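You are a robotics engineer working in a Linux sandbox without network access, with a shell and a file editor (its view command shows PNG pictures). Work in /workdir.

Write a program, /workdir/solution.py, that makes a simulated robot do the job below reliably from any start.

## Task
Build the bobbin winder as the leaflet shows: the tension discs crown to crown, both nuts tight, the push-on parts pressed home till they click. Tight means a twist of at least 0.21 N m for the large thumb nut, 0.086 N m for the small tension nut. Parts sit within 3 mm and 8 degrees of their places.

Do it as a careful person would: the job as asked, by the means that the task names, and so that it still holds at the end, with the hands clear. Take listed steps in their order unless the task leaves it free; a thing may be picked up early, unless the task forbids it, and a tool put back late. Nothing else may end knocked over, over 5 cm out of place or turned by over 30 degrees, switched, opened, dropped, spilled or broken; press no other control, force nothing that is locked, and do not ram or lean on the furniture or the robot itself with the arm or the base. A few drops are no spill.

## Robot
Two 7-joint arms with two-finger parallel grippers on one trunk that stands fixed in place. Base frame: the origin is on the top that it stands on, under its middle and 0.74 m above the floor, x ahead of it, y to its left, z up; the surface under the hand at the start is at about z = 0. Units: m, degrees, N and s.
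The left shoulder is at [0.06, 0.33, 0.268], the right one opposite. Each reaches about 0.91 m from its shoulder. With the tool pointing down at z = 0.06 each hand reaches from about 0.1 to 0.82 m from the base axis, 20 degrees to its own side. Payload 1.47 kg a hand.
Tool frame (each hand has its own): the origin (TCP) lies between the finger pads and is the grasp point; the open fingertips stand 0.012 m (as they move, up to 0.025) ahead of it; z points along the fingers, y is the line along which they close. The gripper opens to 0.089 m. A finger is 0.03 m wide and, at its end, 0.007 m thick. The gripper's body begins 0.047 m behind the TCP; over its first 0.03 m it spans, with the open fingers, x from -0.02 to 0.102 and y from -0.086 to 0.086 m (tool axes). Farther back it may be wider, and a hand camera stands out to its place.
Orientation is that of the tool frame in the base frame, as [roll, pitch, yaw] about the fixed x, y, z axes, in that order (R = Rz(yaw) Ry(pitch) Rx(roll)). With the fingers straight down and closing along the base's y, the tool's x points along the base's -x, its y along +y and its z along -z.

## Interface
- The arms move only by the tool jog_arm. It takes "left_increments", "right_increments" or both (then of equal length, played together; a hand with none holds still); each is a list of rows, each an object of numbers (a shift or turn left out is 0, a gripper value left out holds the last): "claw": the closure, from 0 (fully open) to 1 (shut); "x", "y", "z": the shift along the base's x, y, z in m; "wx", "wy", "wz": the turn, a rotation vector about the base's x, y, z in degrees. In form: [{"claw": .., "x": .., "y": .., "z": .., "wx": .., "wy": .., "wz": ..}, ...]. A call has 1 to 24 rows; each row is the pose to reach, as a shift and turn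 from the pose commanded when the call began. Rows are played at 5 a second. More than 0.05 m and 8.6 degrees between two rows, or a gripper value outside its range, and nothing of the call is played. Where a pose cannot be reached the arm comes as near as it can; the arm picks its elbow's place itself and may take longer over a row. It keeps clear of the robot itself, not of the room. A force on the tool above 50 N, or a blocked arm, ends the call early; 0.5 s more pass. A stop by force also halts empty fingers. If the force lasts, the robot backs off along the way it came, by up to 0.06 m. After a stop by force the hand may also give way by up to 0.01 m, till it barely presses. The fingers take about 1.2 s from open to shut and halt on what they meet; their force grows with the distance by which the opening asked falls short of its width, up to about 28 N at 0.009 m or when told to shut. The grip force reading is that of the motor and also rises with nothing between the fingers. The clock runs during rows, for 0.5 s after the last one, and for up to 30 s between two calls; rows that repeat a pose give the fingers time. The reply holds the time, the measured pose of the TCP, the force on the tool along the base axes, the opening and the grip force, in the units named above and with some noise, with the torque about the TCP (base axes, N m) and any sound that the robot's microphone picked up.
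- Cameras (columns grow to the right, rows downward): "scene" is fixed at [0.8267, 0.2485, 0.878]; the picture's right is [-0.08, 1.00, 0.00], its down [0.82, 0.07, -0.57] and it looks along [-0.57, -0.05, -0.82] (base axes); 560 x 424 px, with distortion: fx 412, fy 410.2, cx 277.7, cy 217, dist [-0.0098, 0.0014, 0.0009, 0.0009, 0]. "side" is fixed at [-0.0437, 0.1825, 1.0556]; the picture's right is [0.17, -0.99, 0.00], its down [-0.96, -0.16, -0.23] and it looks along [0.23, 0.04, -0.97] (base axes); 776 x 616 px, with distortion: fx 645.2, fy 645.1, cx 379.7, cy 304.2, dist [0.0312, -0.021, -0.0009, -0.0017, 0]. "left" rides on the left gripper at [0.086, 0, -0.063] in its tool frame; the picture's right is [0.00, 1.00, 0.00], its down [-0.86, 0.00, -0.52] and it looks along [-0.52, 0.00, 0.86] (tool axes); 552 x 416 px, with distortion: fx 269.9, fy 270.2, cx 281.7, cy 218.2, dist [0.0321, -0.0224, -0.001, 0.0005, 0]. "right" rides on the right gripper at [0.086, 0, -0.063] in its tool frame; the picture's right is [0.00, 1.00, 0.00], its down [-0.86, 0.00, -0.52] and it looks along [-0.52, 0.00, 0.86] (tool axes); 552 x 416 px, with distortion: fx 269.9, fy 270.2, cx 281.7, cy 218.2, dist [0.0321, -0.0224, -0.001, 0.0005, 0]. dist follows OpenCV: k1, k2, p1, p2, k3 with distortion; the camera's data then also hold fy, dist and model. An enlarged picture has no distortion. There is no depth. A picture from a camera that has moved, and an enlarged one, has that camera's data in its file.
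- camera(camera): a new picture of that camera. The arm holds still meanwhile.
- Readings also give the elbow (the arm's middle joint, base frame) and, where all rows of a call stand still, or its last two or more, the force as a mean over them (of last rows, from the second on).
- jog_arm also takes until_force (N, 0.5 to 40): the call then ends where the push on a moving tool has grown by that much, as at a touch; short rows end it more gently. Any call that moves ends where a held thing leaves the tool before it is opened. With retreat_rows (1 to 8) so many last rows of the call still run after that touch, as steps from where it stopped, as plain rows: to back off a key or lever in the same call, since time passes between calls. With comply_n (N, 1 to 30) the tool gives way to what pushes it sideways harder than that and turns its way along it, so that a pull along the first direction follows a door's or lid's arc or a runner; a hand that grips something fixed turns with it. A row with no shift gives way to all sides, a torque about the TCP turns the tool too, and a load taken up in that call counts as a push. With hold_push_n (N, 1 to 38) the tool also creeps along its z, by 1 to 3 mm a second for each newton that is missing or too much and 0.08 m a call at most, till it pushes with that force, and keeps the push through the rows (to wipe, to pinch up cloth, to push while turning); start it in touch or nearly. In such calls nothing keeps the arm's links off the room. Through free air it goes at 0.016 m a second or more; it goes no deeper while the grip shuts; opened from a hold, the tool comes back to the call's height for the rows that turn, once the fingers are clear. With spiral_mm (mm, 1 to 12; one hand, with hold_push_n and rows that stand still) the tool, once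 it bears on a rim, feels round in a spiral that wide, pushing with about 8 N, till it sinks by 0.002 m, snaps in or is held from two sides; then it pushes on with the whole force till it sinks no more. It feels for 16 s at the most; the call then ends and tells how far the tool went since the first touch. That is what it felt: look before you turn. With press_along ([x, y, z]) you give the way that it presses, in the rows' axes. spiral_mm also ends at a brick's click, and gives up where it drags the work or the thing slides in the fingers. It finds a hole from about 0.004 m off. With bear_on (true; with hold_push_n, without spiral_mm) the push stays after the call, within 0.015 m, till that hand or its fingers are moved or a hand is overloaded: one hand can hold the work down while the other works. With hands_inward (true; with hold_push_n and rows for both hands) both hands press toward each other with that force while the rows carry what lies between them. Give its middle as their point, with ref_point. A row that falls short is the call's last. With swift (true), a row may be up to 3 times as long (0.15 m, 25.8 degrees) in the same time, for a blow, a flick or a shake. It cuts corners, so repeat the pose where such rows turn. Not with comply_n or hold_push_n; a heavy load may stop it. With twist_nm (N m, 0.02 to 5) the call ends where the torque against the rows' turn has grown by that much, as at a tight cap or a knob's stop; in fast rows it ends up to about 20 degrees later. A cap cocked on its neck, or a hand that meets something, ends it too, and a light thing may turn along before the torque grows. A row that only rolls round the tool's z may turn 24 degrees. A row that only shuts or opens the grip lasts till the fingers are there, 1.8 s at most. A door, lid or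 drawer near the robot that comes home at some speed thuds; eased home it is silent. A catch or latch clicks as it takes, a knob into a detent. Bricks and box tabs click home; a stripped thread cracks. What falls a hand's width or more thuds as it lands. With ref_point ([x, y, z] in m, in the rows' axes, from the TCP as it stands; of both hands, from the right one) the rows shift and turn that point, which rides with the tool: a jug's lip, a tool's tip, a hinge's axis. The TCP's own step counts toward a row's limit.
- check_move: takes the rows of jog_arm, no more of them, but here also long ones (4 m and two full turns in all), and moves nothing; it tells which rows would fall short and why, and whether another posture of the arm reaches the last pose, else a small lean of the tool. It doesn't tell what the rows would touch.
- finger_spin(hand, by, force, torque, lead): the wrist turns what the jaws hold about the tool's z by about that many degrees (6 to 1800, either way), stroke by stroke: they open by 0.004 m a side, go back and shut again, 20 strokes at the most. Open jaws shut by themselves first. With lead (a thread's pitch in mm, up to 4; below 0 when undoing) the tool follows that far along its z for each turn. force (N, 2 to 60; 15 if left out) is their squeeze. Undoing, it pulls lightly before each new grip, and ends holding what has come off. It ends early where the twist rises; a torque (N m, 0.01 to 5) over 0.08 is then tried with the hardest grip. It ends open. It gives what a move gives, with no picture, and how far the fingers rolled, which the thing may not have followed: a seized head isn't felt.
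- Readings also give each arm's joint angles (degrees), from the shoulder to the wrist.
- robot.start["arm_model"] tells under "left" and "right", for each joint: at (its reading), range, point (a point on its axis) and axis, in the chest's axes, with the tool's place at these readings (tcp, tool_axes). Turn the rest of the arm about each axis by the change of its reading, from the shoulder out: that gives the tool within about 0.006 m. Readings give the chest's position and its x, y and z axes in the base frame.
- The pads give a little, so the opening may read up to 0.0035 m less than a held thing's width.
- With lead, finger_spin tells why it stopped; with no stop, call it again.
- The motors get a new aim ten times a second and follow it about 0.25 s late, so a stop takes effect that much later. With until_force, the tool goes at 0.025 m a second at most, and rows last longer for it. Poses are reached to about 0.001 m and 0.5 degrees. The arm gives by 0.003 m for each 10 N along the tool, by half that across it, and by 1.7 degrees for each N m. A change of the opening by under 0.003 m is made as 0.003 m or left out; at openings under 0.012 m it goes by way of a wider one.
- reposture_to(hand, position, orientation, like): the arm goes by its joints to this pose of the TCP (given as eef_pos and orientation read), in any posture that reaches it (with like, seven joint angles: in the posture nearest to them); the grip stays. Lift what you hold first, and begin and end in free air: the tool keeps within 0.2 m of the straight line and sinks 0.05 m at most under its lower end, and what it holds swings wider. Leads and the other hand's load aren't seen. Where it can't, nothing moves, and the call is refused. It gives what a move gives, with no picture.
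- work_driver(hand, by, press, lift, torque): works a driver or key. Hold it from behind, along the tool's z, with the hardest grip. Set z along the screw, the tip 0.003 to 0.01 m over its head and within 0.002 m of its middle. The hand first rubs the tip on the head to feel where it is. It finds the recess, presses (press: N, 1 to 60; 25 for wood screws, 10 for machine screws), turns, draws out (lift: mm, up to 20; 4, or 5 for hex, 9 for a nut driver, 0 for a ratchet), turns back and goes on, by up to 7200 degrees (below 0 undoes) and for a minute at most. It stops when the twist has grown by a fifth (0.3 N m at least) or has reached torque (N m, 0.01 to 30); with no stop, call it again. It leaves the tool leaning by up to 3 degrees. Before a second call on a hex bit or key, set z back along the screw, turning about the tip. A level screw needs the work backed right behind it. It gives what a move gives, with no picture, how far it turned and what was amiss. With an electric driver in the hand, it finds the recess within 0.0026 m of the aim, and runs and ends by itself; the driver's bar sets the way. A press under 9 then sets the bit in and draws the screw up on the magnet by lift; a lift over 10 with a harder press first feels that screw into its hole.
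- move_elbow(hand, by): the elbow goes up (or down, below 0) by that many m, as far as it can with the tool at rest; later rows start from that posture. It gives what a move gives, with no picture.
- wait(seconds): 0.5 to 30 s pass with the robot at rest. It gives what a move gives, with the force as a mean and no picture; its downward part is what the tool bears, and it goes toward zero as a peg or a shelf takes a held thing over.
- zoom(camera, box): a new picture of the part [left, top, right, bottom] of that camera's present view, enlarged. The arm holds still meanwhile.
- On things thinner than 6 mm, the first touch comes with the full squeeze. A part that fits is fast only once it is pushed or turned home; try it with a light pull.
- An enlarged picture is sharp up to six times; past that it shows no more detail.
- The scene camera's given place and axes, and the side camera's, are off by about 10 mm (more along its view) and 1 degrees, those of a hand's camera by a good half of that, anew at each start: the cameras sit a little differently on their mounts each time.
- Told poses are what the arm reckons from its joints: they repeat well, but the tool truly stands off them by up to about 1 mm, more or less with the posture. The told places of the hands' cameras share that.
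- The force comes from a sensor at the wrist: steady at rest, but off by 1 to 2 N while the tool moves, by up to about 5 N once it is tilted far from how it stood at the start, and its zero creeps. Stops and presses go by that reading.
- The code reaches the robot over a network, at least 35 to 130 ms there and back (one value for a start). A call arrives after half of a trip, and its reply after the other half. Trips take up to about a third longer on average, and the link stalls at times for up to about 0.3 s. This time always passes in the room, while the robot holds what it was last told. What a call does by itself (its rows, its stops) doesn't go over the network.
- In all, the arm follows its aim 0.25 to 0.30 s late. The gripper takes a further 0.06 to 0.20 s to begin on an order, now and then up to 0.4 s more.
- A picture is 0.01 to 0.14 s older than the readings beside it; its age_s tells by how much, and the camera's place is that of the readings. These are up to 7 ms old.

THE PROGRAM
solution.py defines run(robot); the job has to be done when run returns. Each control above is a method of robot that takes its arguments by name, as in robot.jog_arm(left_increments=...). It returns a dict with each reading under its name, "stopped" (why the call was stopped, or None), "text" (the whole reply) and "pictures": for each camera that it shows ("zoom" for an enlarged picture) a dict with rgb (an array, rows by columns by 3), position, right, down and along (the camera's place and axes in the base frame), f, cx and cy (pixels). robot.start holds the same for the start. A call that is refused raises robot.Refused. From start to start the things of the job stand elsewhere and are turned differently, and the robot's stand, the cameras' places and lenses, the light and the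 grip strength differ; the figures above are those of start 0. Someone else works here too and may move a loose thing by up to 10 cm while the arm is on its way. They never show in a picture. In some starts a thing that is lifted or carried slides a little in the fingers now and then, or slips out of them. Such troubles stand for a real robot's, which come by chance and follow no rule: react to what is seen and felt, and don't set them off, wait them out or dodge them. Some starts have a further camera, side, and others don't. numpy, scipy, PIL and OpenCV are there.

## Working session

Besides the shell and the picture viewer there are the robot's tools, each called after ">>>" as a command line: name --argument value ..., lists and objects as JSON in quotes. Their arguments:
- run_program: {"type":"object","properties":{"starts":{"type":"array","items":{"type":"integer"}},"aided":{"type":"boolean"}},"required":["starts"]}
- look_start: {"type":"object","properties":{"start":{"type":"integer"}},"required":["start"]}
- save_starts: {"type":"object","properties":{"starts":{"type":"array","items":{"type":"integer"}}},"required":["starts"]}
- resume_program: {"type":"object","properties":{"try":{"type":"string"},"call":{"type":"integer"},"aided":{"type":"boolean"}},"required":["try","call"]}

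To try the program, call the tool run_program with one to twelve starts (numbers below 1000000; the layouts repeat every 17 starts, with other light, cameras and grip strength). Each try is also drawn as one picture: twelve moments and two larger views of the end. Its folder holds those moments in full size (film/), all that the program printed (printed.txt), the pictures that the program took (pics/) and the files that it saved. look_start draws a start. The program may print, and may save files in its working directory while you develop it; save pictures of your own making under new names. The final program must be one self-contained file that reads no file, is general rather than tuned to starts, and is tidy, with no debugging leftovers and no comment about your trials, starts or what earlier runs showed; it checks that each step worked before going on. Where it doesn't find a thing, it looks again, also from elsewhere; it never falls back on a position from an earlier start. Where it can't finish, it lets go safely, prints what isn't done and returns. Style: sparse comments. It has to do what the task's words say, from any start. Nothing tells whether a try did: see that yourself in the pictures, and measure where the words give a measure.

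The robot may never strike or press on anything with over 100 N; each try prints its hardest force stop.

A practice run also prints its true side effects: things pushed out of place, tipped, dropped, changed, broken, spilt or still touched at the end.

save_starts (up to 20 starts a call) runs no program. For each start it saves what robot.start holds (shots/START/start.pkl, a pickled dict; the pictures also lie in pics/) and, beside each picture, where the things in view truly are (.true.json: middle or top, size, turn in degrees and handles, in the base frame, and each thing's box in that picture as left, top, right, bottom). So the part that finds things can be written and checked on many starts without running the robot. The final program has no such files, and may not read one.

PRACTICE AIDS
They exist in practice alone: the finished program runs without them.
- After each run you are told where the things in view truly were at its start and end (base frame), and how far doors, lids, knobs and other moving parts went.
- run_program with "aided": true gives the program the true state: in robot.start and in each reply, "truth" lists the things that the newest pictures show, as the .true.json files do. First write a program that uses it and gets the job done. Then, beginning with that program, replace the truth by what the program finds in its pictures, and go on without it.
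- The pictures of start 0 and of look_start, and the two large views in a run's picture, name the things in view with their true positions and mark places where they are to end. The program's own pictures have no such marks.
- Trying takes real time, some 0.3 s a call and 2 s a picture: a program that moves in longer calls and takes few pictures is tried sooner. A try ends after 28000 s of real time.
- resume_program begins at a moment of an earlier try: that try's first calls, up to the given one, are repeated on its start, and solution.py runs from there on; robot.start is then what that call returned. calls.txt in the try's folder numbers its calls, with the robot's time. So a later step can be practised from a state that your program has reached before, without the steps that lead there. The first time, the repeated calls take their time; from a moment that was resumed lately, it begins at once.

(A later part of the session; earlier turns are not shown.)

>>> run_program --starts '[1,5,6,7,9,10,11,12,13,14,15,16]' --aided true

```text
start 1: the program ran to its end; ended at 108 s after 148 calls; force stops 0; side effects: none; picture: runs/010_start1/film.png
truly, at the start (base frame, m): axle bush middle [0.351, 0.41, 0.012], turned 74.0 degrees; drive wheel middle [0.566, 0.261, 0.013], turned -118.0 degrees; flat washer middle [0.17, 0.057, 0.021], turned -135.0 degrees; bobbin spindle middle [0.567, 0.488, 0.018], turned -50.0 degrees; steel bobbin middle [0.394, 0.006, 0.006], turned 11.0 degrees; tension disc middle [0.131, 0.018, 0.022], turned -135.0 degrees; tension disc middle [0.092, -0.021, 0.022], turned -135.0 degrees; tension spring middle [0.154, -0.026, 0.019], turned -145.0 degrees; felt pad middle [0.209, 0.018, 0.022], turned -135.0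 degrees; mint thread spool middle [0.492, 0.124, 0.028], turned -96.0 degrees; large thumb nut middle [0.335, 0.293, 0.008], turned -168.0 degrees; crank knob middle [0.324, 0.49, 0.01], turned 124.0 degrees; rubber tyre middle [0.131, -0.06, 0.024], turned -135.0 degrees; small tension nut middle [0.352, 0.348, 0.006], turned -11.0 degrees; guide post middle [-0.02, 0.137, 0.007], turned -162.0 degrees; spool pin middle [0.247, -0.021, 0.047], turned -135.0 degrees
truly, at the end (base frame, m): axle bush middle [0.351, 0.41, 0.012], turned 74.0 degrees; drive wheel middle [0.566, 0.261, 0.013], turned -118.0 degrees; flat washer middle [0.17, 0.057, 0.021], turned -135.0 degrees; bobbin spindle middle [0.567, 0.488, 0.018], turned -50.0 degrees; steel bobbin middle [0.394, 0.006, 0.006], turned 11.0 degrees; tension disc middle [0.131, 0.018, 0.022], turned -135.0 degrees; tension disc middle [0.092, -0.021, 0.022], turned -135.0 degrees; tension spring middle [0.154, -0.026, 0.019], turned -145.0 degrees; felt pad middle [0.209, 0.018, 0.022], turned -135.0 degrees; mint thread spool middle [0.492, 0.124, 0.028], turned -96.0 degrees; large thumb nut middle [0.335, 0.293, 0.008], turned -168.0 degrees; crank knob middle [0.324, 0.49, 0.01], turned 124.0 degrees; rubber tyre middle [0.131, -0.06, 0.024], turned -135.0 degrees; small tension nut middle [0.352, 0.348, 0.006], turned -11.0 degrees; guide post middle [-0.02, 0.137, 0.007], turned -162.0 degrees; spool pin middle [0.247, -0.021, 0.047], turned -135.0 degrees

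start 5: the program ran to its end; ended at 147 s after 154 calls; force stops 0; side effects: none; picture: runs/010_start5/film.png
truly, at the start (base frame, m): axle bush middle [0.309, 0.042, 0.012], turned 23.0 degrees; drive wheel middle [0.6, 0.196, 0.013], turned 27.0 degrees; flat washer middle [0.099, -0.014, 0.021], turned -135.0 degrees; bobbin spindle middle [0.442, 0.272, 0.018], turned 64.0 degrees; steel bobbin middle [0.351, 0.018, 0.006], turned 87.0 degrees; tension disc middle [0.06, -0.053, 0.022], turned -135.0 degrees; tension disc middle [0.021, -0.092, 0.022], turned -135.0 degrees; tension spring middle [0.116, -0.1, 0.019], turned -142.0 degrees; felt pad middle [0.138, -0.053, 0.022], turned -135.0 degrees; mint thread spool middle [0.153, -0.204, 0.028], turned 37.0 degrees; large thumb nut middle [0.143, 0.116, 0.008], turned -144.0 degrees; crank knob middle [0.192, 0.329, 0.01], turned 162.0 degrees; rubber tyre middle [0.06, -0.131, 0.024], turned -135.0 degrees; small tension nut middle [0.354, 0.302, 0.006], turned 72.0 degrees; guide post middle [-0.047, -0.106, 0.007], turned -49.0 degrees; spool pin middle [0.177, -0.092, 0.047], turned -135.0 degrees
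truly, at the end (base frame, m): axle bush middle [0.309, 0.042, 0.012], turned 23.0 degrees; drive wheel middle [0.6, 0.196, 0.013], turned 27.0 degrees; flat washer middle [0.099, -0.014, 0.021], turned -135.0 degrees; bobbin spindle middle [0.442, 0.272, 0.018], turned 64.0 degrees; steel bobbin middle [0.351, 0.018, 0.006], turned 87.0 degrees; tension disc middle [0.06, -0.053, 0.022], turned -135.0 degrees; tension disc middle [0.021, -0.092, 0.022], turned -135.0 degrees; tension spring middle [0.116, -0.1, 0.019], turned -142.0 degrees; felt pad middle [0.138, -0.053, 0.022], turned -135.0 degrees; mint thread spool middle [0.153, -0.204, 0.028], turned 37.0 degrees; large thumb nut middle [0.143, 0.116, 0.008], turned -144.0 degrees; crank knob middle [0.192, 0.329, 0.01], turned 162.0 degrees; rubber tyre middle [0.06, -0.131, 0.024], turned -135.0 degrees; small tension nut middle [0.354, 0.302, 0.006], turned 72.0 degrees; guide post middle [-0.047, -0.106, 0.007], turned -49.0 degrees; spool pin middle [0.177, -0.092, 0.047], turned -135.0 degrees

start 6: the program ran to its end; ended at 138 s after 131 calls; force stops 0; side effects: none; picture: runs/010_start6/film.png
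truly, at the start (base frame, m): axle bush middle [0.399, 0.599, 0.012], turned -72.0 degrees; drive wheel middle [0.414, 0.415, 0.013], turned 57.0 degrees; flat washer middle [0.28, 0.01, 0.021], turned -90.0 degrees; bobbin spindle middle [0.45, 0.198, 0.018], turned -92.0 degrees; steel bobbin middle [0.227, 0.256, 0.006], turned 124.0 degrees; tension disc middle [0.28, -0.045, 0.022], turned -90.0 degrees; tension disc middle [0.28, -0.1, 0.022], turned -90.0 degrees; tension spring middle [0.341, -0.062, 0.019], turned -98.0 degrees; felt pad middle [0.335, 0.01, 0.022], turned -90.0 degrees; mint thread spool middle [0.131, 0.095, 0.028], turned 139.0 degrees; large thumb nut middle [0.198, 0.176, 0.008], turned -39.0 degrees; crank knob middle [0.263, 0.375, 0.01], turned -100.0 degrees; rubber tyre middle [0.335, -0.1, 0.024], turned -90.0 degrees; small tension nut middle [0.255, 0.488, 0.006], turned -124.0 degrees; guide post middle [0.213, 0.12, 0.007], turned 79.0 degrees; spool pin middle [0.39, 0.01, 0.047], turned -90.0 degrees
truly, at the end (base frame, m): axle bush middle [0.399, 0.599, 0.012], turned -72.0 degrees; drive wheel middle [0.414, 0.415, 0.013], turned 57.0 degrees; flat washer middle [0.28, 0.01, 0.021], turned -90.0 degrees; bobbin spindle middle [0.45, 0.198, 0.018], turned -92.0 degrees; steel bobbin middle [0.227, 0.256, 0.006], turned 124.0 degrees; tension disc middle [0.28, -0.045, 0.022], turned -90.0 degrees; tension disc middle [0.28, -0.1, 0.022], turned -90.0 degrees; tension spring middle [0.341, -0.062, 0.019], turned -98.0 degrees; felt pad middle [0.335, 0.01, 0.022], turned -90.0 degrees; mint thread spool middle [0.131, 0.095, 0.028], turned 139.0 degrees; large thumb nut middle [0.198, 0.176, 0.008], turned -39.0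 degrees; crank knob middle [0.263, 0.375, 0.01], turned -100.0 degrees; rubber tyre middle [0.335, -0.1, 0.024], turned -90.0 degrees; small tension nut middle [0.255, 0.488, 0.006], turned -124.0 degrees; guide post middle [0.213, 0.12, 0.007], turned 79.0 degrees; spool pin middle [0.39, 0.01, 0.047], turned -90.0 degrees

start 7: the program ran to its end; ended at 231 s after 162 calls; force stops 0; side effects: none; picture: runs/010_start7/film.png
truly, at the start (base frame, m): axle bush middle [0.403, 0.252, 0.012], turned -151.0 degrees; drive wheel middle [0.463, 0.122, 0.013], turned -131.0 degrees; flat washer middle [0.099, -0.014, 0.021], turned -135.0 degrees; bobbin spindle middle [0.529, 0.236, 0.018], turned -18.0 degrees; steel bobbin middle [0.253, 0.343, 0.006], turned 60.0 degrees; tension disc middle [0.06, -0.053, 0.022], turned -135.0 degrees; tension disc middle [0.021, -0.092, 0.022], turned -135.0 degrees; tension spring middle [0.104, -0.115, 0.019], turned -135.0 degrees; felt pad middle [0.138, -0.053, 0.022], turned -135.0 degrees; mint thread spool middle [0.36, 0.02, 0.028], turned -54.0 degrees; large thumb nut middle [0.173, 0.192, 0.008], turned -120.0 degrees; crank knob middle [0.32, 0.408, 0.01], turned -179.0 degrees; rubber tyre middle [0.06, -0.131, 0.024], turned -135.0 degrees; small tension nut middle [0.249, 0.28, 0.006], turned 141.0 degrees; guide post middle [0.017, 0.124, 0.007], turned -21.0 degrees; spool pin middle [0.177, -0.092, 0.047], turned -135.0 degrees
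truly, at the end (base frame, m): axle bush middle [0.403, 0.252, 0.012], turned -151.0 degrees; drive wheel middle [0.463, 0.122, 0.013], turned -131.0 degrees; flat washer middle [0.099, -0.014, 0.021], turned -135.0 degrees; bobbin spindle middle [0.529, 0.236, 0.018], turned -18.0 degrees; steel bobbin middle [0.253, 0.343, 0.006], turned 60.0 degrees; tension disc middle [0.06, -0.053, 0.022], turned -135.0 degrees; tension disc middle [0.021, -0.092, 0.022], turned -135.0 degrees; tension spring middle [0.104, -0.115, 0.019], turned -135.0 degrees; felt pad middle [0.138, -0.053, 0.022], turned -135.0 degrees; mint thread spool middle [0.36, 0.02, 0.028], turned -54.0 degrees; large thumb nut middle [0.173, 0.192, 0.008], turned -120.0 degrees; crank knob middle [0.32, 0.408, 0.01], turned -179.0 degrees; rubber tyre middle [0.06, -0.131, 0.024], turned -135.0 degrees; small tension nut middle [0.249, 0.28, 0.006], turned 141.0 degrees; guide post middle [0.017, 0.124, 0.007], turned -21.0 degrees; spool pin middle [0.177, -0.092, 0.047], turned -135.0 degrees

start 9: the program ran to its end; ended at 298 s after 147 calls; force stops 0; side effects: none; picture: runs/010_start9/film.png
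truly, at the start (base frame, m): axle bush middle [0.499, 0.138, 0.012], turned 92.0 degrees; drive wheel middle [0.534, 0.547, 0.013], turned -149.0 degrees; flat washer middle [0.17, 0.057, 0.021], turned -135.0 degrees; bobbin spindle middle [0.297, 0.318, 0.018], turned 26.0 degrees; steel bobbin middle [0.486, 0.095, 0.006], turned -131.0 degrees; tension disc middle [0.131, 0.018, 0.022], turned -135.0 degrees; tension disc middle [0.092, -0.021, 0.022], turned -135.0 degrees; tension spring middle [0.175, -0.032, 0.019], turned -121.0 degrees; felt pad middle [0.209, 0.018, 0.022], turned -135.0 degrees; mint thread spool middle [0.104, -0.134, 0.028], turned -97.0 degrees; large thumb nut middle [0.309, 0.455, 0.008], turned 19.0 degrees; crank knob middle [0.195, 0.224, 0.01], turned 122.0 degrees; rubber tyre middle [0.131, -0.06, 0.024], turned -135.0 degrees; small tension nut middle [0.484, 0.289, 0.006], turned -86.0 degrees; guide post middle [0.333, 0.047, 0.007], turned 174.0 degrees; spool pin middle [0.247, -0.021, 0.047], turned -135.0 degrees
truly, at the end (base frame, m): axle bush middle [0.499, 0.138, 0.012], turned 92.0 degrees; drive wheel middle [0.534, 0.547, 0.013], turned -149.0 degrees; flat washer middle [0.17, 0.057, 0.021], turned -135.0 degrees; bobbin spindle middle [0.297, 0.318, 0.018], turned 26.0 degrees; steel bobbin middle [0.486, 0.095, 0.006], turned -131.0 degrees; tension disc middle [0.131, 0.018, 0.022], turned -135.0 degrees; tension disc middle [0.092, -0.021, 0.022], turned -135.0 degrees; tension spring middle [0.175, -0.032, 0.019], turned -121.0 degrees; felt pad middle [0.209, 0.018, 0.022], turned -135.0 degrees; mint thread spool middle [0.104, -0.134, 0.028], turned -97.0 degrees; large thumb nut middle [0.309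, 0.455, 0.008], turned 19.0 degrees; crank knob middle [0.195, 0.224, 0.01], turned 122.0 degrees; rubber tyre middle [0.131, -0.06, 0.024], turned -135.0 degrees; small tension nut middle [0.484, 0.289, 0.006], turned -86.0 degrees; guide post middle [0.333, 0.047, 0.007], turned 174.0 degrees; spool pin middle [0.247, -0.021, 0.047], turned -135.0 degrees

start 10: the program ran to its end; ended at 130 s after 135 calls; force stops 0; side effects: none; picture: runs/010_start10/film.png
truly, at the start (base frame, m): axle bush middle [0.166, 0.522, 0.012], turned -34.0 degrees; drive wheel middle [0.3, 0.392, 0.013], turned 81.0 degrees; flat washer middle [0.23, 0.01, 0.021], turned -90.0 degrees; bobbin spindle middle [0.358, 0.212, 0.018], turned -67.0 degrees; steel bobbin middle [0.143, 0.248, 0.006], turned -29.0 degrees; tension disc middle [0.23, -0.045, 0.022], turned -90.0 degrees; tension disc middle [0.23, -0.1, 0.022], turned -90.0 degrees; tension spring middle [0.319, -0.037, 0.019], turned -73.0 degrees; felt pad middle [0.285, 0.01, 0.022], turned -90.0 degrees; mint thread spool middle [0.064, 0.145, 0.028], turned 70.0 degrees; large thumb nut middle [0.163, 0.451, 0.008], turned -128.0 degrees; crank knob middle [0.232, 0.512, 0.01], turned 39.0 degrees; rubber tyre middle [0.285, -0.1, 0.024], turned -90.0 degrees; small tension nut middle [0.407, 0.487, 0.006], turned 125.0 degrees; guide post middle [0.523, -0.007, 0.007], turned 158.0 degrees; spool pin middle [0.34, 0.01, 0.047], turned -90.0 degrees
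truly, at the end (base frame, m): axle bush middle [0.166, 0.522, 0.012], turned -34.0 degrees; drive wheel middle [0.3, 0.392, 0.013], turned 81.0 degrees; flat washer middle [0.23, 0.01, 0.021], turned -90.0 degrees; bobbin spindle middle [0.358, 0.212, 0.018], turned -67.0 degrees; steel bobbin middle [0.143, 0.248, 0.006], turned -29.0 degrees; tension disc middle [0.23, -0.045, 0.022], turned -90.0 degrees; tension disc middle [0.23, -0.1, 0.022], turned -90.0 degrees; tension spring middle [0.319, -0.037, 0.019], turned -73.0 degrees; felt pad middle [0.285, 0.01, 0.022], turned -90.0 degrees; mint thread spool middle [0.064, 0.145, 0.028], turned 70.0 degrees; large thumb nut middle [0.163, 0.451, 0.008], turned -128.0 degrees; crank knob middle [0.232, 0.512, 0.01], turned 39.0 degrees; rubber tyre middle [0.285, -0.1, 0.024], turned -90.0 degrees; small tension nut middle [0.407, 0.487, 0.006], turned 125.0 degrees; guide post middle [0.523, -0.007, 0.007], turned 158.0 degrees; spool pin middle [0.34, 0.01, 0.047], turned -90.0 degrees

start 11: the program ran to its end; ended at 120 s after 130 calls; force stops 0; side effects: none; picture: runs/010_start11/film.png
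truly, at the start (base frame, m): axle bush middle [0.308, 0.417, 0.012], turned 93.0 degrees; drive wheel middle [0.386, 0.307, 0.013], turned -142.0 degrees; flat washer middle [0.23, 0.01, 0.021], turned -90.0 degrees; bobbin spindle middle [0.394, 0.116, 0.018], turned 39.0 degrees; steel bobbin middle [0.348, 0.421, 0.006], turned -44.0 degrees; tension disc middle [0.23, -0.045, 0.022], turned -90.0 degrees; tension disc middle [0.23, -0.1, 0.022], turned -90.0 degrees; tension spring middle [0.273, -0.044, 0.019], turned -92.0 degrees; felt pad middle [0.285, 0.01, 0.022], turned -90.0 degrees; mint thread spool middle [0.139, -0.133, 0.028], turned 146.0 degrees; large thumb nut middle [0.175, 0.515, 0.008], turned -167.0 degrees; crank knob middle [0.089, 0.21, 0.01], turned 57.0 degrees; rubber tyre middle [0.319, -0.101, 0.016], turned -91.0 degrees; small tension nut middle [0.205, 0.371, 0.006], turned 54.0 degrees; guide post middle [0.17, 0.169, 0.007], turned 56.0 degrees; spool pin middle [0.34, 0.01, 0.047], turned -90.0 degrees
truly, at the end (base frame, m): axle bush middle [0.308, 0.417, 0.012], turned 93.0 degrees; drive wheel middle [0.386, 0.307, 0.013], turned -142.0 degrees; flat washer middle [0.23, 0.01, 0.021], turned -90.0 degrees; bobbin spindle middle [0.394, 0.116, 0.018], turned 39.0 degrees; steel bobbin middle [0.348, 0.421, 0.006], turned -44.0 degrees; tension disc middle [0.23, -0.045, 0.022], turned -90.0 degrees; tension disc middle [0.23, -0.1, 0.022], turned -90.0 degrees; tension spring middle [0.273, -0.044, 0.019], turned -92.0 degrees; felt pad middle [0.285, 0.01, 0.022], turned -90.0 degrees; mint thread spool middle [0.139, -0.133, 0.028], turned 146.0 degrees; large thumb nut middle [0.175, 0.515, 0.008], turned -167.0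 degrees; crank knob middle [0.089, 0.21, 0.01], turned 57.0 degrees; rubber tyre middle [0.319, -0.101, 0.016], turned -91.0 degrees; small tension nut middle [0.205, 0.371, 0.006], turned 54.0 degrees; guide post middle [0.17, 0.169, 0.007], turned 56.0 degrees; spool pin middle [0.34, 0.01, 0.047], turned -90.0 degrees

start 12: the program ran to its end; ended at 141 s after 141 calls; force stops 0; side effects: none; picture: runs/010_start12/film.png
truly, at the start (base frame, m): axle bush middle [0.301, 0.418, 0.012], turned -139.0 degrees; drive wheel middle [0.422, 0.084, 0.013], turned -68.0 degrees; flat washer middle [0.17, 0.057, 0.021], turned -135.0 degrees; bobbin spindle middle [0.187, 0.191, 0.018], turned -11.0 degrees; steel bobbin middle [0.31, 0.249, 0.006], turned -14.0 degrees; tension disc middle [0.131, 0.018, 0.022], turned -135.0 degrees; tension disc middle [0.092, -0.021, 0.022], turned -135.0 degrees; tension spring middle [0.156, -0.023, 0.019], turned -145.0 degrees; felt pad middle [0.209, 0.018, 0.022], turned -135.0 degrees; mint thread spool middle [0.278, -0.078, 0.028], turned 154.0 degrees; large thumb nut middle [0.517, 0.303, 0.008], turned -140.0 degrees; crank knob middle [0.264, 0.273, 0.01], turned -94.0 degrees; rubber tyre middle [0.131, -0.06, 0.024], turned -135.0 degrees; small tension nut middle [0.576, 0.213, 0.006], turned 1.0 degrees; guide post middle [0.37, -0.026, 0.007], turned 120.0 degrees; spool pin middle [0.247, -0.021, 0.047], turned -135.0 degrees
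truly, at the end (base frame, m): axle bush middle [0.301, 0.418, 0.012], turned -139.0 degrees; drive wheel middle [0.399, 0.052, 0.013], turned -67.0 degrees; flat washer middle [0.17, 0.057, 0.021], turned -135.0 degrees; bobbin spindle middle [0.187, 0.191, 0.018], turned -11.0 degrees; steel bobbin middle [0.31, 0.249, 0.006], turned -14.0 degrees; tension disc middle [0.131, 0.018, 0.022], turned -135.0 degrees; tension disc middle [0.092, -0.021, 0.022], turned -135.0 degrees; tension spring middle [0.156, -0.023, 0.019], turned -145.0 degrees; felt pad middle [0.209, 0.018, 0.022], turned -135.0 degrees; mint thread spool middle [0.278, -0.078, 0.028], turned 154.0 degrees; large thumb nut middle [0.517, 0.303, 0.008], turned -140.0 degrees; crank knob middle [0.264, 0.273, 0.01], turned -94.0 degrees; rubber tyre middle [0.131, -0.06, 0.024], turned -135.0 degrees; small tension nut middle [0.576, 0.213, 0.006], turned 1.0 degrees; guide post middle [0.37, -0.026, 0.007], turned 120.0 degrees; spool pin middle [0.247, -0.021, 0.047], turned -135.0 degrees

start 13: the program ran to its end; ended at 122 s after 140 calls; force stops 0; side effects: none; picture: runs/010_start13/film.png
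truly, at the start (base frame, m): axle bush middle [0.358, 0.186, 0.012], turned -108.0 degrees; drive wheel middle [0.304, 0.4, 0.013], turned 160.0 degrees; flat washer middle [0.18, 0.01, 0.021], turned -90.0 degrees; bobbin spindle middle [0.339, 0.242, 0.018], turned 180.0 degrees; steel bobbin middle [0.303, 0.541, 0.006], turned 52.0 degrees; tension disc middle [0.18, -0.045, 0.022], turned -90.0 degrees; tension disc middle [0.18, -0.1, 0.022], turned -90.0 degrees; tension spring middle [0.275, -0.063, 0.019], turned -84.0 degrees; felt pad middle [0.235, 0.01, 0.022], turned -90.0 degrees; mint thread spool middle [0.324, 0.072, 0.028], turned -125.0 degrees; large thumb nut middle [0.108, 0.103, 0.008], turned -20.0 degrees; rubber tyre middle [0.235, -0.1, 0.024], turned -90.0 degrees; small tension nut middle [0.111, 0.186, 0.006], turned 59.0 degrees; guide post middle [0.38, 0.121, 0.007], turned -14.0 degrees; spool pin middle [0.29, 0.01, 0.047], turned -90.0 degrees; spool stopper middle [0.29, -0.1, 0.027], turned -90.0 degrees
truly, at the end (base frame, m): axle bush middle [0.358, 0.186, 0.012], turned -108.0 degrees; drive wheel middle [0.304, 0.4, 0.013], turned 160.0 degrees; flat washer middle [0.18, 0.01, 0.021], turned -90.0 degrees; bobbin spindle middle [0.339, 0.242, 0.018], turned 180.0 degrees; steel bobbin middle [0.303, 0.541, 0.006], turned 52.0 degrees; tension disc middle [0.18, -0.045, 0.022], turned -90.0 degrees; tension disc middle [0.18, -0.1, 0.022], turned -90.0 degrees; tension spring middle [0.275, -0.063, 0.019], turned -84.0 degrees; felt pad middle [0.235, 0.01, 0.022], turned -90.0 degrees; mint thread spool middle [0.324, 0.072, 0.028], turned -125.0 degrees; large thumb nut middle [0.108, 0.103, 0.008], turned -20.0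 degrees; rubber tyre middle [0.235, -0.1, 0.024], turned -90.0 degrees; small tension nut middle [0.111, 0.186, 0.006], turned 59.0 degrees; guide post middle [0.38, 0.121, 0.007], turned -14.0 degrees; spool pin middle [0.29, 0.01, 0.047], turned -90.0 degrees; spool stopper middle [0.29, -0.1, 0.027], turned -90.0 degrees

start 14: the program ran to its end; ended at 93 s after 151 calls; force stops 0; side effects: none; picture: runs/010_start14/film.png
truly, at the start (base frame, m): axle bush middle [0.542, 0.489, 0.012], turned 58.0 degrees; drive wheel middle [0.722, 0.265, 0.013], turned -159.0 degrees; flat washer middle [0.17, 0.057, 0.021], turned -135.0 degrees; bobbin spindle middle [0.582, 0.349, 0.018], turned -119.0 degrees; steel bobbin middle [0.439, 0.305, 0.006], turned 84.0 degrees; tension disc middle [0.131, 0.018, 0.022], turned -135.0 degrees; tension disc middle [0.092, -0.021, 0.022], turned -135.0 degrees; tension spring middle [0.162, -0.008, 0.019], turned -130.0 degrees; felt pad middle [0.209, 0.018, 0.022], turned -135.0 degrees; mint thread spool middle [0.143, -0.194, 0.028], turned 89.0 degrees; large thumb nut middle [0.241, 0.218, 0.008], turned 16.0 degrees; crank knob middle [0.536, 0.278, 0.01], turned -76.0 degrees; rubber tyre middle [0.131, -0.06, 0.024], turned -135.0 degrees; small tension nut middle [0.329, 0.451, 0.006], turned 25.0 degrees; guide post middle [0.323, 0.025, 0.007], turned -134.0 degrees; spool pin middle [0.247, -0.021, 0.047], turned -135.0 degrees
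truly, at the end (base frame, m): axle bush middle [0.542, 0.489, 0.012], turned 58.0 degrees; drive wheel middle [0.722, 0.265, 0.013], turned -159.0 degrees; flat washer middle [0.17, 0.057, 0.021], turned -135.0 degrees; bobbin spindle middle [0.582, 0.349, 0.018], turned -119.0 degrees; steel bobbin middle [0.439, 0.305, 0.006], turned 84.0 degrees; tension disc middle [0.131, 0.018, 0.022], turned -135.0 degrees; tension disc middle [0.092, -0.021, 0.022], turned -135.0 degrees; tension spring middle [0.162, -0.008, 0.019], turned -130.0 degrees; felt pad middle [0.209, 0.018, 0.022], turned -135.0 degrees; mint thread spool middle [0.143, -0.194, 0.028], turned 89.0 degrees; large thumb nut middle [0.241, 0.218, 0.008], turned 16.0 degrees; crank knob middle [0.536, 0.278, 0.01], turned -76.0 degrees; rubber tyre middle [0.131, -0.06, 0.024], turned -135.0 degrees; small tension nut middle [0.329, 0.451, 0.006], turned 25.0 degrees; guide post middle [0.323, 0.025, 0.007], turned -134.0 degrees; spool pin middle [0.247, -0.021, 0.047], turned -135.0 degrees

start 15: the program ran to its end; ended at 168 s after 145 calls; force stops 0; side effects: none; picture: runs/010_start15/film.png
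truly, at the start (base frame, m): axle bush middle [0.477, 0.108, 0.012], turned -117.0 degrees; drive wheel middle [0.552, 0.252, 0.013], turned -154.0 degrees; flat washer middle [0.169, 0.056, 0.021], turned -138.0 degrees; bobbin spindle middle [0.178, 0.173, 0.018], turned -25.0 degrees; steel bobbin middle [0.327, 0.32, 0.006], turned 128.0 degrees; tension disc middle [0.131, 0.018, 0.022], turned -135.0 degrees; tension disc middle [0.092, -0.021, 0.022], turned -135.0 degrees; tension spring middle [0.149, -0.024, 0.019], turned -142.0 degrees; felt pad middle [0.209, 0.018, 0.022], turned -135.0 degrees; mint thread spool middle [0.284, -0.133, 0.028], turned -49.0 degrees; large thumb nut middle [0.374, 0.339, 0.008], turned -50.0 degrees; crank knob middle [0.221, 0.307, 0.01], turned -102.0 degrees; rubber tyre middle [0.131, -0.06, 0.024], turned -135.0 degrees; small tension nut middle [0.597, 0.415, 0.006], turned -4.0 degrees; guide post middle [0.45, 0.132, 0.007], turned -125.0 degrees; spool pin middle [0.247, -0.021, 0.047], turned -135.0 degrees
truly, at the end (base frame, m): axle bush middle [0.477, 0.108, 0.012], turned -117.0 degrees; drive wheel middle [0.552, 0.252, 0.013], turned -154.0 degrees; flat washer middle [0.169, 0.056, 0.021], turned -138.0 degrees; bobbin spindle middle [0.178, 0.173, 0.018], turned -25.0 degrees; steel bobbin middle [0.327, 0.32, 0.006], turned 128.0 degrees; tension disc middle [0.131, 0.018, 0.022], turned -135.0 degrees; tension disc middle [0.092, -0.021, 0.022], turned -135.0 degrees; tension spring middle [0.149, -0.024, 0.019], turned -142.0 degrees; felt pad middle [0.209, 0.018, 0.022], turned -135.0 degrees; mint thread spool middle [0.284, -0.133, 0.028], turned -49.0 degrees; large thumb nut middle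 [0.374, 0.339, 0.008], turned -50.0 degrees; crank knob middle [0.221, 0.307, 0.01], turned -102.0 degrees; rubber tyre middle [0.131, -0.06, 0.024], turned -135.0 degrees; small tension nut middle [0.597, 0.415, 0.006], turned -4.0 degrees; guide post middle [0.45, 0.132, 0.007], turned -125.0 degrees; spool pin middle [0.247, -0.021, 0.047], turned -135.0 degrees

start 16: the program ran to its end; ended at 100 s after 154 calls; force stops 0; side effects: none; picture: runs/010_start16/film.png
truly, at the start (base frame, m): axle bush middle [0.485, 0.296, 0.012], turned 95.0 degrees; drive wheel middle [0.555, 0.202, 0.013], turned -128.0 degrees; flat washer middle [0.17, 0.057, 0.021], turned -135.0 degrees; bobbin spindle middle [0.46, 0.344, 0.018], turned 123.0 degrees; steel bobbin middle [0.545, 0.338, 0.006], turned -126.0 degrees; tension disc middle [0.131, 0.018, 0.022], turned -135.0 degrees; tension disc middle [0.092, -0.021, 0.022], turned -135.0 degrees; tension spring middle [0.163, -0.033, 0.019], turned -129.0 degrees; felt pad middle [0.209, 0.018, 0.022], turned -135.0 degrees; mint thread spool middle [0.454, 0.065, 0.028], turned -2.0 degrees; large thumb nut middle [0.681, 0.33, 0.008], turned 74.0 degrees; crank knob middle [0.258, 0.284, 0.01], turned 97.0 degrees; rubber tyre middle [0.131, -0.06, 0.024], turned -135.0 degrees; small tension nut middle [0.311, 0.307, 0.006], turned 153.0 degrees; guide post middle [0.373, 0.098, 0.007], turned 17.0 degrees; spool pin middle [0.247, -0.021, 0.047], turned -135.0 degrees
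truly, at the end (base frame, m): axle bush middle [0.485, 0.296, 0.012], turned 95.0 degrees; drive wheel middle [0.555, 0.202, 0.013], turned -128.0 degrees; flat washer middle [0.17, 0.057, 0.021], turned -135.0 degrees; bobbin spindle middle [0.46, 0.344, 0.018], turned 123.0 degrees; steel bobbin middle [0.545, 0.338, 0.006], turned -126.0 degrees; tension disc middle [0.131, 0.018, 0.022], turned -135.0 degrees; tension disc middle [0.092, -0.021, 0.022], turned -135.0 degrees; tension spring middle [0.163, -0.033, 0.019], turned -129.0 degrees; felt pad middle [0.209, 0.018, 0.022], turned -135.0 degrees; mint thread spool middle [0.454, 0.065, 0.028], turned -2.0 degrees; large thumb nut middle [0.681, 0.33, 0.008], turned 74.0 degrees; crank knob middle [0.258, 0.284, 0.01], turned 97.0 degrees; rubber tyre middle [0.131, -0.06, 0.024], turned -135.0 degrees; small tension nut middle [0.311, 0.307, 0.006], turned 153.0 degrees; guide post middle [0.373, 0.098, 0.007], turned 17.0 degrees; spool pin middle [0.247, -0.021, 0.047], turned -135.0 degrees
```

```bash
cd /workdir; grep -h -E "^(mount|leaflet|no view|PRINT)" runs/009_*/printed.txt runs/010_*/log.txt | cut -c1-130 | grep -v "no view -400" | sed 's/np.float64//; s/array//' | head -70; df -h /workdir | tail -1
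```

```text
mount right [-3.13 -4.15 -1.68] [0.54 0.32 0.27] (([329.33, 166.23,  12.33]), (-134.77528961292305))
mount left [0. 0. 0.] [0. 0. 0.] None
leaflet [ 50.6  178.91   0.  ] 237.0 -3.9999999999999987
mount right [0.1  0.18 2.4 ] [-0.34  0.26  0.34] (([328.63, 165.66,  11.85]), (-135.71471528598732))
mount left [0. 0. 0.] [0. 0. 0.] None
leaflet [ -4.4  206.11   0.  ] 237.0 -0.9999999999999984
mount right [ -2.5   -5.04 -13.92] [-0.63  0.27  0.03] (([115.68, 150.31,  12.93]), (-89.8776890505303))
mount left [-0.19  0.39  8.28] [ 0.3   0.23 -0.2 ] (([115.35, 150.06,  12.  ]), (-89.48530100329523))
leaflet [-18. 218.   0.] 247.0 -2.8889538114553018e-18
mount right [-9.26 -4.   -6.74] [-0.17 -0.43 -0.05] (([329.43, 166.16,  12.14]), (-135.02904690902548))
mount left [0. 0. 0.] [0. 0. 0.] None
leaflet [  0. 220.   0.] 237.0 -5.217330472519952e-15
mount right [ 1.15 -4.61 -1.82] [ 0.18  0.28 -0.4 ] (([328.81, 166.98,  12.85]), (-134.9468872276446))
mount left [0. 0. 0.] [0. 0. 0.] None
leaflet [ 24.56 203.6    0.  ] 236.0 -0.9999999999999997
mount right [-2.7   3.78 -5.45] [-0.27 -0.27 -0.27] (([265.24, 199.46,  11.55]), (-89.36003640198813))
mount left [-4.23  2.13 -7.98] [-0.38  0.02  0.05] (([264.87, 199.98,  12.25]), (-89.64992230755271))
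leaflet [-115.25  216.04    0.  ] 238.0 -0.9999999999999998
mount right [ 1.32 -5.21 -4.6 ] [-0.26  0.18  0.12] (([264.68, 199.92,  12.08]), (-89.95579357122625))
mount left [4.16 2.12 5.06] [ 0.16  0.31 -0.03] (([265.51, 199.22,  12.85]), (-90.64881874210514))
leaflet [ -2. 220.   0.] 237.0 1.0275944814470255e-16
mount right [ 5.94 -5.08 10.14] [-0.74  0.41  0.19] (([329.49, 165.71,  11.56]), (-135.3416083531145))
mount left [-1.76  0.34 -9.51] [0.07 0.07 0.1 ] (([328.77, 165.93,  11.87]), (-135.18333009914159))
leaflet [  2. 218.   0.] 235.0 -1.4550222653710328e-15
mount right [  8.66  -1.64 -10.43] [-0.13  0.14  0.45] (([214.85, 199.93,  12.08]), (-90.1072132550117))
mount left [ 0.02 -0.07 -9.97] [-0.89 -0.42  0.66] (([215.55, 200.37,  12.43]), (-91.0073064324284))
leaflet [ 22. 222.   0.] 237.0 -1.2117051656828414e-16
mount right [-2.57 -3.46 -7.89] [ 0.32 -0.26  0.2 ] (([329.12, 166.  ,  11.76]), (-134.66489902324875))
mount left [0. 0. 0.] [0. 0. 0.] None
leaflet [ 87.18 172.5    0.  ] 236.0 3.9999999999999987
mount right [-2.9  -5.9  -0.49] [ 0.18  0.09 -0.21] (([328.34, 166.59,  12.18]), (-135.011984720583))
mount left [-3.63 -0.93  5.06] [-0.43 -0.26 -0.34] (([328.5 , 166.45,  11.96]), (-134.49013561802118))
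leaflet [-37. 212.   0.] 236.0 -1.3022741090367525e-15
mount right [ -5.58   0.53 -14.09] [-0.24  0.3   0.64] (([328.23, 166.23,  12.03]), (-134.7702526485127))
mount left [0. 0. 0.] [0. 0. 0.] None
leaflet [ -1. 218.   0.] 236.0 5.580840659120441e-15
mount right [  2.94  -2.15 -10.04] [-0.29  0.27 -0.17] (([258.4 ,  95.1 ,  11.76]), (-135.19817954257792))
mount left [ 4.68  3.08 -3.28] [ 0.23  0.3  -0.35] (([257.82,  95.64,  11.68]), (-134.56271076926078))
leaflet [ -3.96 174.1    0.  ] 238.0 -1.0000000000000058
no view 330 170
mount right [-1.08 -4.54 11.25] [-0.62  0.08  0.32] (([315.24, 199.56,  11.73]), (-90.26230862572886))
mount left [ 7.46 -1.4   8.67] [ 0.09 -0.4  -0.19] (([315.35, 199.14,  12.56]), (-89.31921343015156))
leaflet [  0. 218.   0.] 237.0 2.701440684651852e-17
mount right [-2.93  5.33 -0.25] [-0.03 -0.22 -0.54] (([258.46,  95.74,  12.33]), (-134.83645578853435))
mount left [0. 0. 0.] [0. 0. 0.] None
leaflet [ 27.63 207.55   0.  ] 237.0 -0.999999999999998
mount right [ 1.65 -5.96 14.58] [-0.19  0.14 -0.03] (([328.66, 166.27,  11.78]), (-134.73121206680648))
mount left [0. 0. 0.] [0. 0. 0.] None
leaflet [-58.56 214.17   0.  ] 237.0 -1.9999999999999918
/dev/vda        252G  2.7G   79G   4% /
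```

```bash
cd /workdir; sed -n 1,200p runs/010_start9/log.txt | grep -v -E "view .* 80$|wait" | cut -c1-190 | head -70
```

```text
  [0.8] jog_arm left_increments:1r:z=32.60 claw=0.00 -> [338.9 196.6 400.3] w88.9 F [ 0.1 -0.2 -0.1]   | 
  [1.8] jog_arm right_increments:2r:z=40.60 claw=0.00 -> [380.1 -92.9 400.1] w88.9 F [ 0.   0.1 -0.2]   | 
  [6.1] reposture_to hand:left like:[41, -45, 0, 143, 0, 82, -139] -> [252.4 163.8 292.9] w88.9 F [0.3 0.1 0.3] dq 1.0  | 
  view 0 left at [329. 164.  12.] 330
plate [333.37 162.39  12.  ] -134.86928422155722
  [9.8] reposture_to hand:left like:[30, -56, -30, 117, -27, 113, -139] -> [251.4 491.3 419.9] w88.9 F [0.2 0.  0.1] dq 0.0  | 
  [11.2] reposture_to hand:right like:[61, 15, 0, 93, 0, 71, -119] -> [325.3 156.1 251.3] w88.9 F [-0.6  0.3 -0.2] dq 4.0  | 
  view 1 right at [326. 155.  22.] 240
  [15.3] reposture_to hand:right like:[61, 17, 0, 98, 0, 65, -14] -> [326.6 154.7 212.1] w88.9 F [-0.1  0.2  0.3] dq 0.0  | 
  view 2 right at [326. 155.  22.] 200
  [19.7] reposture_to hand:right like:[61, 18, 0, 101, 0, 60, 91] -> [326.5 155.3 181.7] w88.9 F [0.  0.1 0. ] dq 1.0  | 
  view 3 right at [326. 155.  22.] 170
  [23.3] reposture_to hand:right like:[61, 21, 0, 105, 0, 54, 151] -> [326.  155.9 136.9] w88.9 F [-0.1  0.   0.3] dq 0.0  | 
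  view 4 right at [326. 155.  22.] 110
  [27.3] reposture_to hand:right like:[61, 21, 0, 105, 0, 54, 46] -> [326.5 155.5 136.9] w88.9 F [0.  0.1 0.1] dq 2.0  | 
  view 5 right at [326. 155.  22.] 100
  [31.3] reposture_to hand:right like:[61, 21, 0, 105, 0, 54, -59] -> [326.1 154.9 136.4] w88.9 F [0.  0.1 0.3] dq 4.0  | 
  view 6 right at [326. 155.  22.] 100
  [34.8] jog_arm right_increments:2r:claw=0.89 -> [326.1 155.  136.5] w9.1 F [-0.1  0.2  0.1]   | 
  [35.9] reposture_to hand:right like:[57, 27, 0, 98, 0, 55, -48] -> [373.6 157.1 126.6] w9.1 F [0. 0. 0.] dq 1.0  | 
  [37.1] jog_arm right_increments:3r:z=-85.00 -> [372.6 157.9  42.6] w9.1 F [-0.4  0.7  0.5]   | 
  [39.2] jog_arm right_increments:9r:z=-9.00 until_force:3 -> [374.  157.6  36.9] w9.1 F [-0.1 -0.1  0.6]  stopped in row 8 (right hand): the force on the tool changed by as much as was aske
  [40.9] jog_arm right_increments:3r:z=90.22 claw=0.00 -> [373.4 157.4 127.2] w88.9 F [0.  0.1 0.1]   | 
mount right [ 1.65 -5.96 14.58] [-0.19  0.14 -0.03] (array([328.66, 166.27,  11.78]), np.float64(-134.73121206680648))
  REFUSED reposture_to {'hand': 'left', 'position': '[0.326, 0.155, 0.252]', 'orientation': '[180.0, 0.0, 180.0]', 'like': '[33.246, -30.891, 0.0, 141.454, -0.004, 69.435, -146.753]'} it fou
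  REFUSED reposture_to {'hand': 'left', 'position': '[0.326, 0.155, 0.252]', 'orientation': '[-180.0, 0.0, -165.0]', 'like': '[33.249, -30.889, 0.0, 141.453, -0.004, 69.434, -131.751]'} it f
  REFUSED reposture_to {'hand': 'left', 'position': '[0.326, 0.155, 0.252]', 'orientation': '[-180.0, 0.0, -150.0]', 'like': '[33.25, -30.887, 0.0, 141.451, -0.004, 69.434, -116.749]'} it fo
  REFUSED reposture_to {'hand': 'left', 'position': '[0.326, 0.155, 0.252]', 'orientation': '[-180.0, 0.0, -135.0]', 'like': '[33.252, -30.884, 0.0, 141.449, -0.004, 69.433, -101.748]'} it f
  REFUSED reposture_to {'hand': 'left', 'position': '[0.326, 0.155, 0.252]', 'orientation': '[180.0, 0.0, -120.0]', 'like': '[33.252, -30.881, 0.0, 141.447, -0.004, 69.432, -86.747]'} it fou
  REFUSED reposture_to {'hand': 'left', 'position': '[0.326, 0.155, 0.252]', 'orientation': '[180.0, 0.0, -105.0]', 'like': '[33.252, -30.878, 0.0, 141.445, -0.004, 69.431, -71.747]'} it fou
  [87.0] reposture_to hand:left like:[26, -40, 3, 131, -13, 100, -82] -> [280.7 268.3 344.8] w88.9 F [0.4 0.4 0.7] dq 0.0  | 
  REFUSED reposture_to {'hand': 'left', 'position': '[0.326, 0.155, 0.277]', 'orientation': '[180.0, -0.0, -90.0]', 'like': '[33.252, -31.408, -0.0, 137.714, -0.004, 73.693, -56.747]'} it fo
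  REFUSED reposture_to {'hand': 'left', 'position': '[0.326, 0.155, 0.252]', 'orientation': '[-180.0, 0.0, -75.0]', 'like': '[33.25, -30.872, 0.0, 141.441, -0.004, 69.429, -41.749]'} it foun
  REFUSED reposture_to {'hand': 'left', 'position': '[0.287, 0.196, 0.261]', 'orientation': '[175.403, 6.418, -158.618]', 'like': '[36.98, -43.184, 0.233, 147.78, -7.946, 76.121, -119.253]'}
  REFUSED reposture_to {'hand': 'left', 'position': '[0.266, 0.233, 0.303]', 'orientation': '[153.579, 20.423, -132.133]', 'like': '[23.182, -29.491, 17.304, 132.233, -12.655, 101.543, -90.5
  [108.0] reposture_to hand:left like:[33, -41, 7, 147, -14, 90, -81] -> [258.2 250.9 255.8] w88.9 F [0.6 0.8 0.3] dq 0.0  | 
  REFUSED reposture_to {'hand': 'left', 'position': '[0.326, 0.155, 0.212]', 'orientation': '[180.0, 0.0, -120.0]', 'like': '[33.252, -29.1, 0.0, 146.851, -0.004, 62.247, -86.747]'} it found
  REFUSED reposture_to {'hand': 'left', 'position': '[0.326, 0.155, 0.212]', 'orientation': '[180.0, 0.0, -105.0]', 'like': '[33.252, -29.096, 0.0, 146.849, -0.004, 62.246, -71.748]'} it fou
  REFUSED reposture_to {'hand': 'left', 'position': '[0.326, 0.155, 0.212]', 'orientation': '[180.0, 0.0, -90.0]', 'like': '[33.251, -29.093, 0.0, 146.847, -0.004, 62.245, -56.748]'} it foun
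  REFUSED reposture_to {'hand': 'left', 'position': '[0.326, 0.155, 0.212]', 'orientation': '[-180.0, 0.0, -75.0]', 'like': '[33.25, -29.09, 0.0, 146.845, -0.004, 62.244, -41.75]'} it found 
  REFUSED reposture_to {'hand': 'left', 'position': '[0.326, 0.155, 0.212]', 'orientation': '[-180.0, 0.0, -165.0]', 'like': '[33.248, -29.108, 0.0, 146.857, -0.004, 62.249, -131.751]'} it f
  REFUSED reposture_to {'hand': 'left', 'position': '[0.326, 0.155, 0.212]', 'orientation': '[180.0, 0.0, -60.0]', 'like': '[33.248, -29.088, 0.0, 146.843, -0.004, 62.243, -26.751]'} it foun
  REFUSED reposture_to {'hand': 'left', 'position': '[0.326, 0.155, 0.182]', 'orientation': '[-180.0, 0.0, -135.0]', 'like': '[33.251, -26.92, 0.0, 150.412, -0.003, 56.506, -101.749]'} it fo
  REFUSED reposture_to {'hand': 'left', 'position': '[0.326, 0.155, 0.182]', 'orientation': '[180.0, 0.0, -120.0]', 'like': '[33.252, -26.917, 0.0, 150.41, -0.003, 56.505, -86.748]'} it foun
  REFUSED reposture_to {'hand': 'left', 'position': '[0.326, 0.155, 0.182]', 'orientation': '[180.0, 0.0, -105.0]', 'like': '[33.252, -26.913, 0.0, 150.407, -0.003, 56.505, -71.748]'} it fou
  REFUSED reposture_to {'hand': 'left', 'position': '[0.326, 0.155, 0.182]', 'orientation': '[180.0, 0.0, -90.0]', 'like': '[33.251, -26.91, 0.0, 150.405, -0.003, 56.504, -56.749]'} it found
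  REFUSED reposture_to {'hand': 'left', 'position': '[0.326, 0.155, 0.182]', 'orientation': '[-180.0, 0.0, -150.0]', 'like': '[33.25, -26.923, 0.0, 150.414, -0.003, 56.507, -116.75]'} it fou
  REFUSED reposture_to {'hand': 'left', 'position': '[0.326, 0.155, 0.182]', 'orientation': '[-180.0, 0.0, -75.0]', 'like': '[33.25, -26.907, 0.0, 150.403, -0.003, 56.503, -41.75]'} it found
  REFUSED reposture_to {'hand': 'left', 'position': '[0.326, 0.155, 0.182]', 'orientation': '[-180.0, 0.0, -165.0]', 'like': '[33.248, -26.925, 0.0, 150.416, -0.003, 56.508, -131.752]'} it f
  REFUSED reposture_to {'hand': 'left', 'position': '[0.326, 0.155, 0.182]', 'orientation': '[180.0, 0.0, -60.0]', 'like': '[33.248, -26.905, 0.0, 150.401, -0.003, 56.502, -26.752]'} it foun
  REFUSED reposture_to {'hand': 'left', 'position': '[0.326, 0.155, 0.137]', 'orientation': '[-180.0, 0.0, -150.0]', 'like': '[33.25, -22.096, 0.0, 154.846, -0.003, 47.249, -116.751]'} it fo
  REFUSED reposture_to {'hand': 'left', 'position': '[0.326, 0.155, 0.137]', 'orientation': '[-180.0, 0.0, -135.0]', 'like': '[33.251, -22.094, 0.0, 154.843, -0.002, 47.249, -101.75]'} it fo
  REFUSED reposture_to {'hand': 'left', 'position': '[0.326, 0.155, 0.137]', 'orientation': '[180.0, 0.0, -120.0]', 'like': '[33.252, -22.09, 0.0, 154.841, -0.002, 47.248, -86.749]'} it foun
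  REFUSED reposture_to {'hand': 'left', 'position': '[0.326, 0.155, 0.137]', 'orientation': '[180.0, 0.0, -105.0]', 'like': '[33.252, -22.087, 0.0, 154.838, -0.002, 47.247, -71.749]'} it fou
  REFUSED reposture_to {'hand': 'left', 'position': '[0.326, 0.155, 0.137]', 'orientation': '[180.0, 0.0, -90.0]', 'like': '[33.251, -22.084, 0.0, 154.836, -0.002, 47.247, -56.75]'} it found
  REFUSED reposture_to {'hand': 'left', 'position': '[0.326, 0.155, 0.137]', 'orientation': '[-180.0, 0.0, -75.0]', 'like': '[33.25, -22.081, 0.0, 154.833, -0.002, 47.246, -41.751]'} it foun
  REFUSED reposture_to {'hand': 'left', 'position': '[0.326, 0.155, 0.137]', 'orientation': '[-180.0, 0.0, -165.0]', 'like': '[33.248, -22.099, 0.0, 154.847, -0.003, 47.25, -131.753]'} it fo
  REFUSED reposture_to {'hand': 'left', 'position': '[0.326, 0.155, 0.137]', 'orientation': '[180.0, 0.0, -60.0]', 'like': '[33.248, -22.079, 0.0, 154.832, -0.002, 47.246, -26.753]'} it foun
  REFUSED reposture_to {'hand': 'left', 'position': '[0.326, 0.155, 0.137]', 'orientation': '[-180.0, 0.0, -150.0]', 'like': '[33.25, -22.096, 0.0, 154.846, -0.003, 47.249, -116.751]'} it fo
  REFUSED reposture_to {'hand': 'left', 'position': '[0.326, 0.155, 0.137]', 'orientation': '[-180.0, 0.0, -135.0]', 'like': '[33.251, -22.094, 0.0, 154.843, -0.002, 47.249, -101.75]'} it fo
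  REFUSED reposture_to {'hand': 'left', 'position': '[0.326, 0.155, 0.137]', 'orientation': '[180.0, 0.0, -120.0]', 'like': '[33.252, -22.09, 0.0, 154.841, -0.002, 47.248, -86.749]'} it foun
  REFUSED reposture_to {'hand': 'left', 'position': '[0.326, 0.155, 0.137]', 'orientation': '[180.0, 0.0, -105.0]', 'like': '[33.252, -22.087, 0.0, 154.838, -0.002, 47.247, -71.749]'} it fou
  REFUSED reposture_to {'hand': 'left', 'position': '[0.326, 0.155, 0.137]', 'orientation': '[180.0, 0.0, -90.0]', 'like': '[33.251, -22.084, 0.0, 154.836, -0.002, 47.247, -56.75]'} it found
  REFUSED reposture_to {'hand': 'left', 'position': '[0.326, 0.155, 0.137]', 'orientation': '[-180.0, 0.0, -75.0]', 'like': '[33.25, -22.081, 0.0, 154.833, -0.002, 47.246, -41.751]'} it foun
  REFUSED reposture_to {'hand': 'left', 'position': '[0.326, 0.155, 0.137]', 'orientation': '[-180.0, 0.0, -165.0]', 'like': '[33.248, -22.099, 0.0, 154.847, -0.003, 47.25, -131.753]'} it fo
  REFUSED reposture_to {'hand': 'left', 'position': '[0.326, 0.155, 0.137]', 'orientation': '[180.0, 0.0, -60.0]', 'like': '[33.248, -22.079, 0.0, 154.832, -0.002, 47.246, -26.753]'} it foun
  REFUSED reposture_to {'hand': 'left', 'position': '[0.326, 0.155, 0.137]', 'orientation': '[-180.0, 0.0, -150.0]', 'like': '[33.25, -22.096, 0.0, 154.846, -0.003, 47.249, -116.751]'} it fo
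  REFUSED reposture_to {'hand': 'left', 'position': '[0.326, 0.155, 0.137]', 'orientation': '[-180.0, 0.0, -135.0]', 'like': '[33.251, -22.094, 0.0, 154.843, -0.002, 47.249, -101.75]'} it fo
  REFUSED reposture_to {'hand': 'left', 'position': '[0.326, 0.155, 0.137]', 'orientation': '[180.0, 0.0, -120.0]', 'like': '[33.252, -22.09, 0.0, 154.841, -0.002, 47.248, -86.749]'} it foun
  REFUSED reposture_to {'hand': 'left', 'position': '[0.326, 0.155, 0.137]', 'orientation': '[180.0, 0.0, -105.0]', 'like': '[33.252, -22.087, 0.0, 154.838, -0.002, 47.247, -71.749]'} it fou
```

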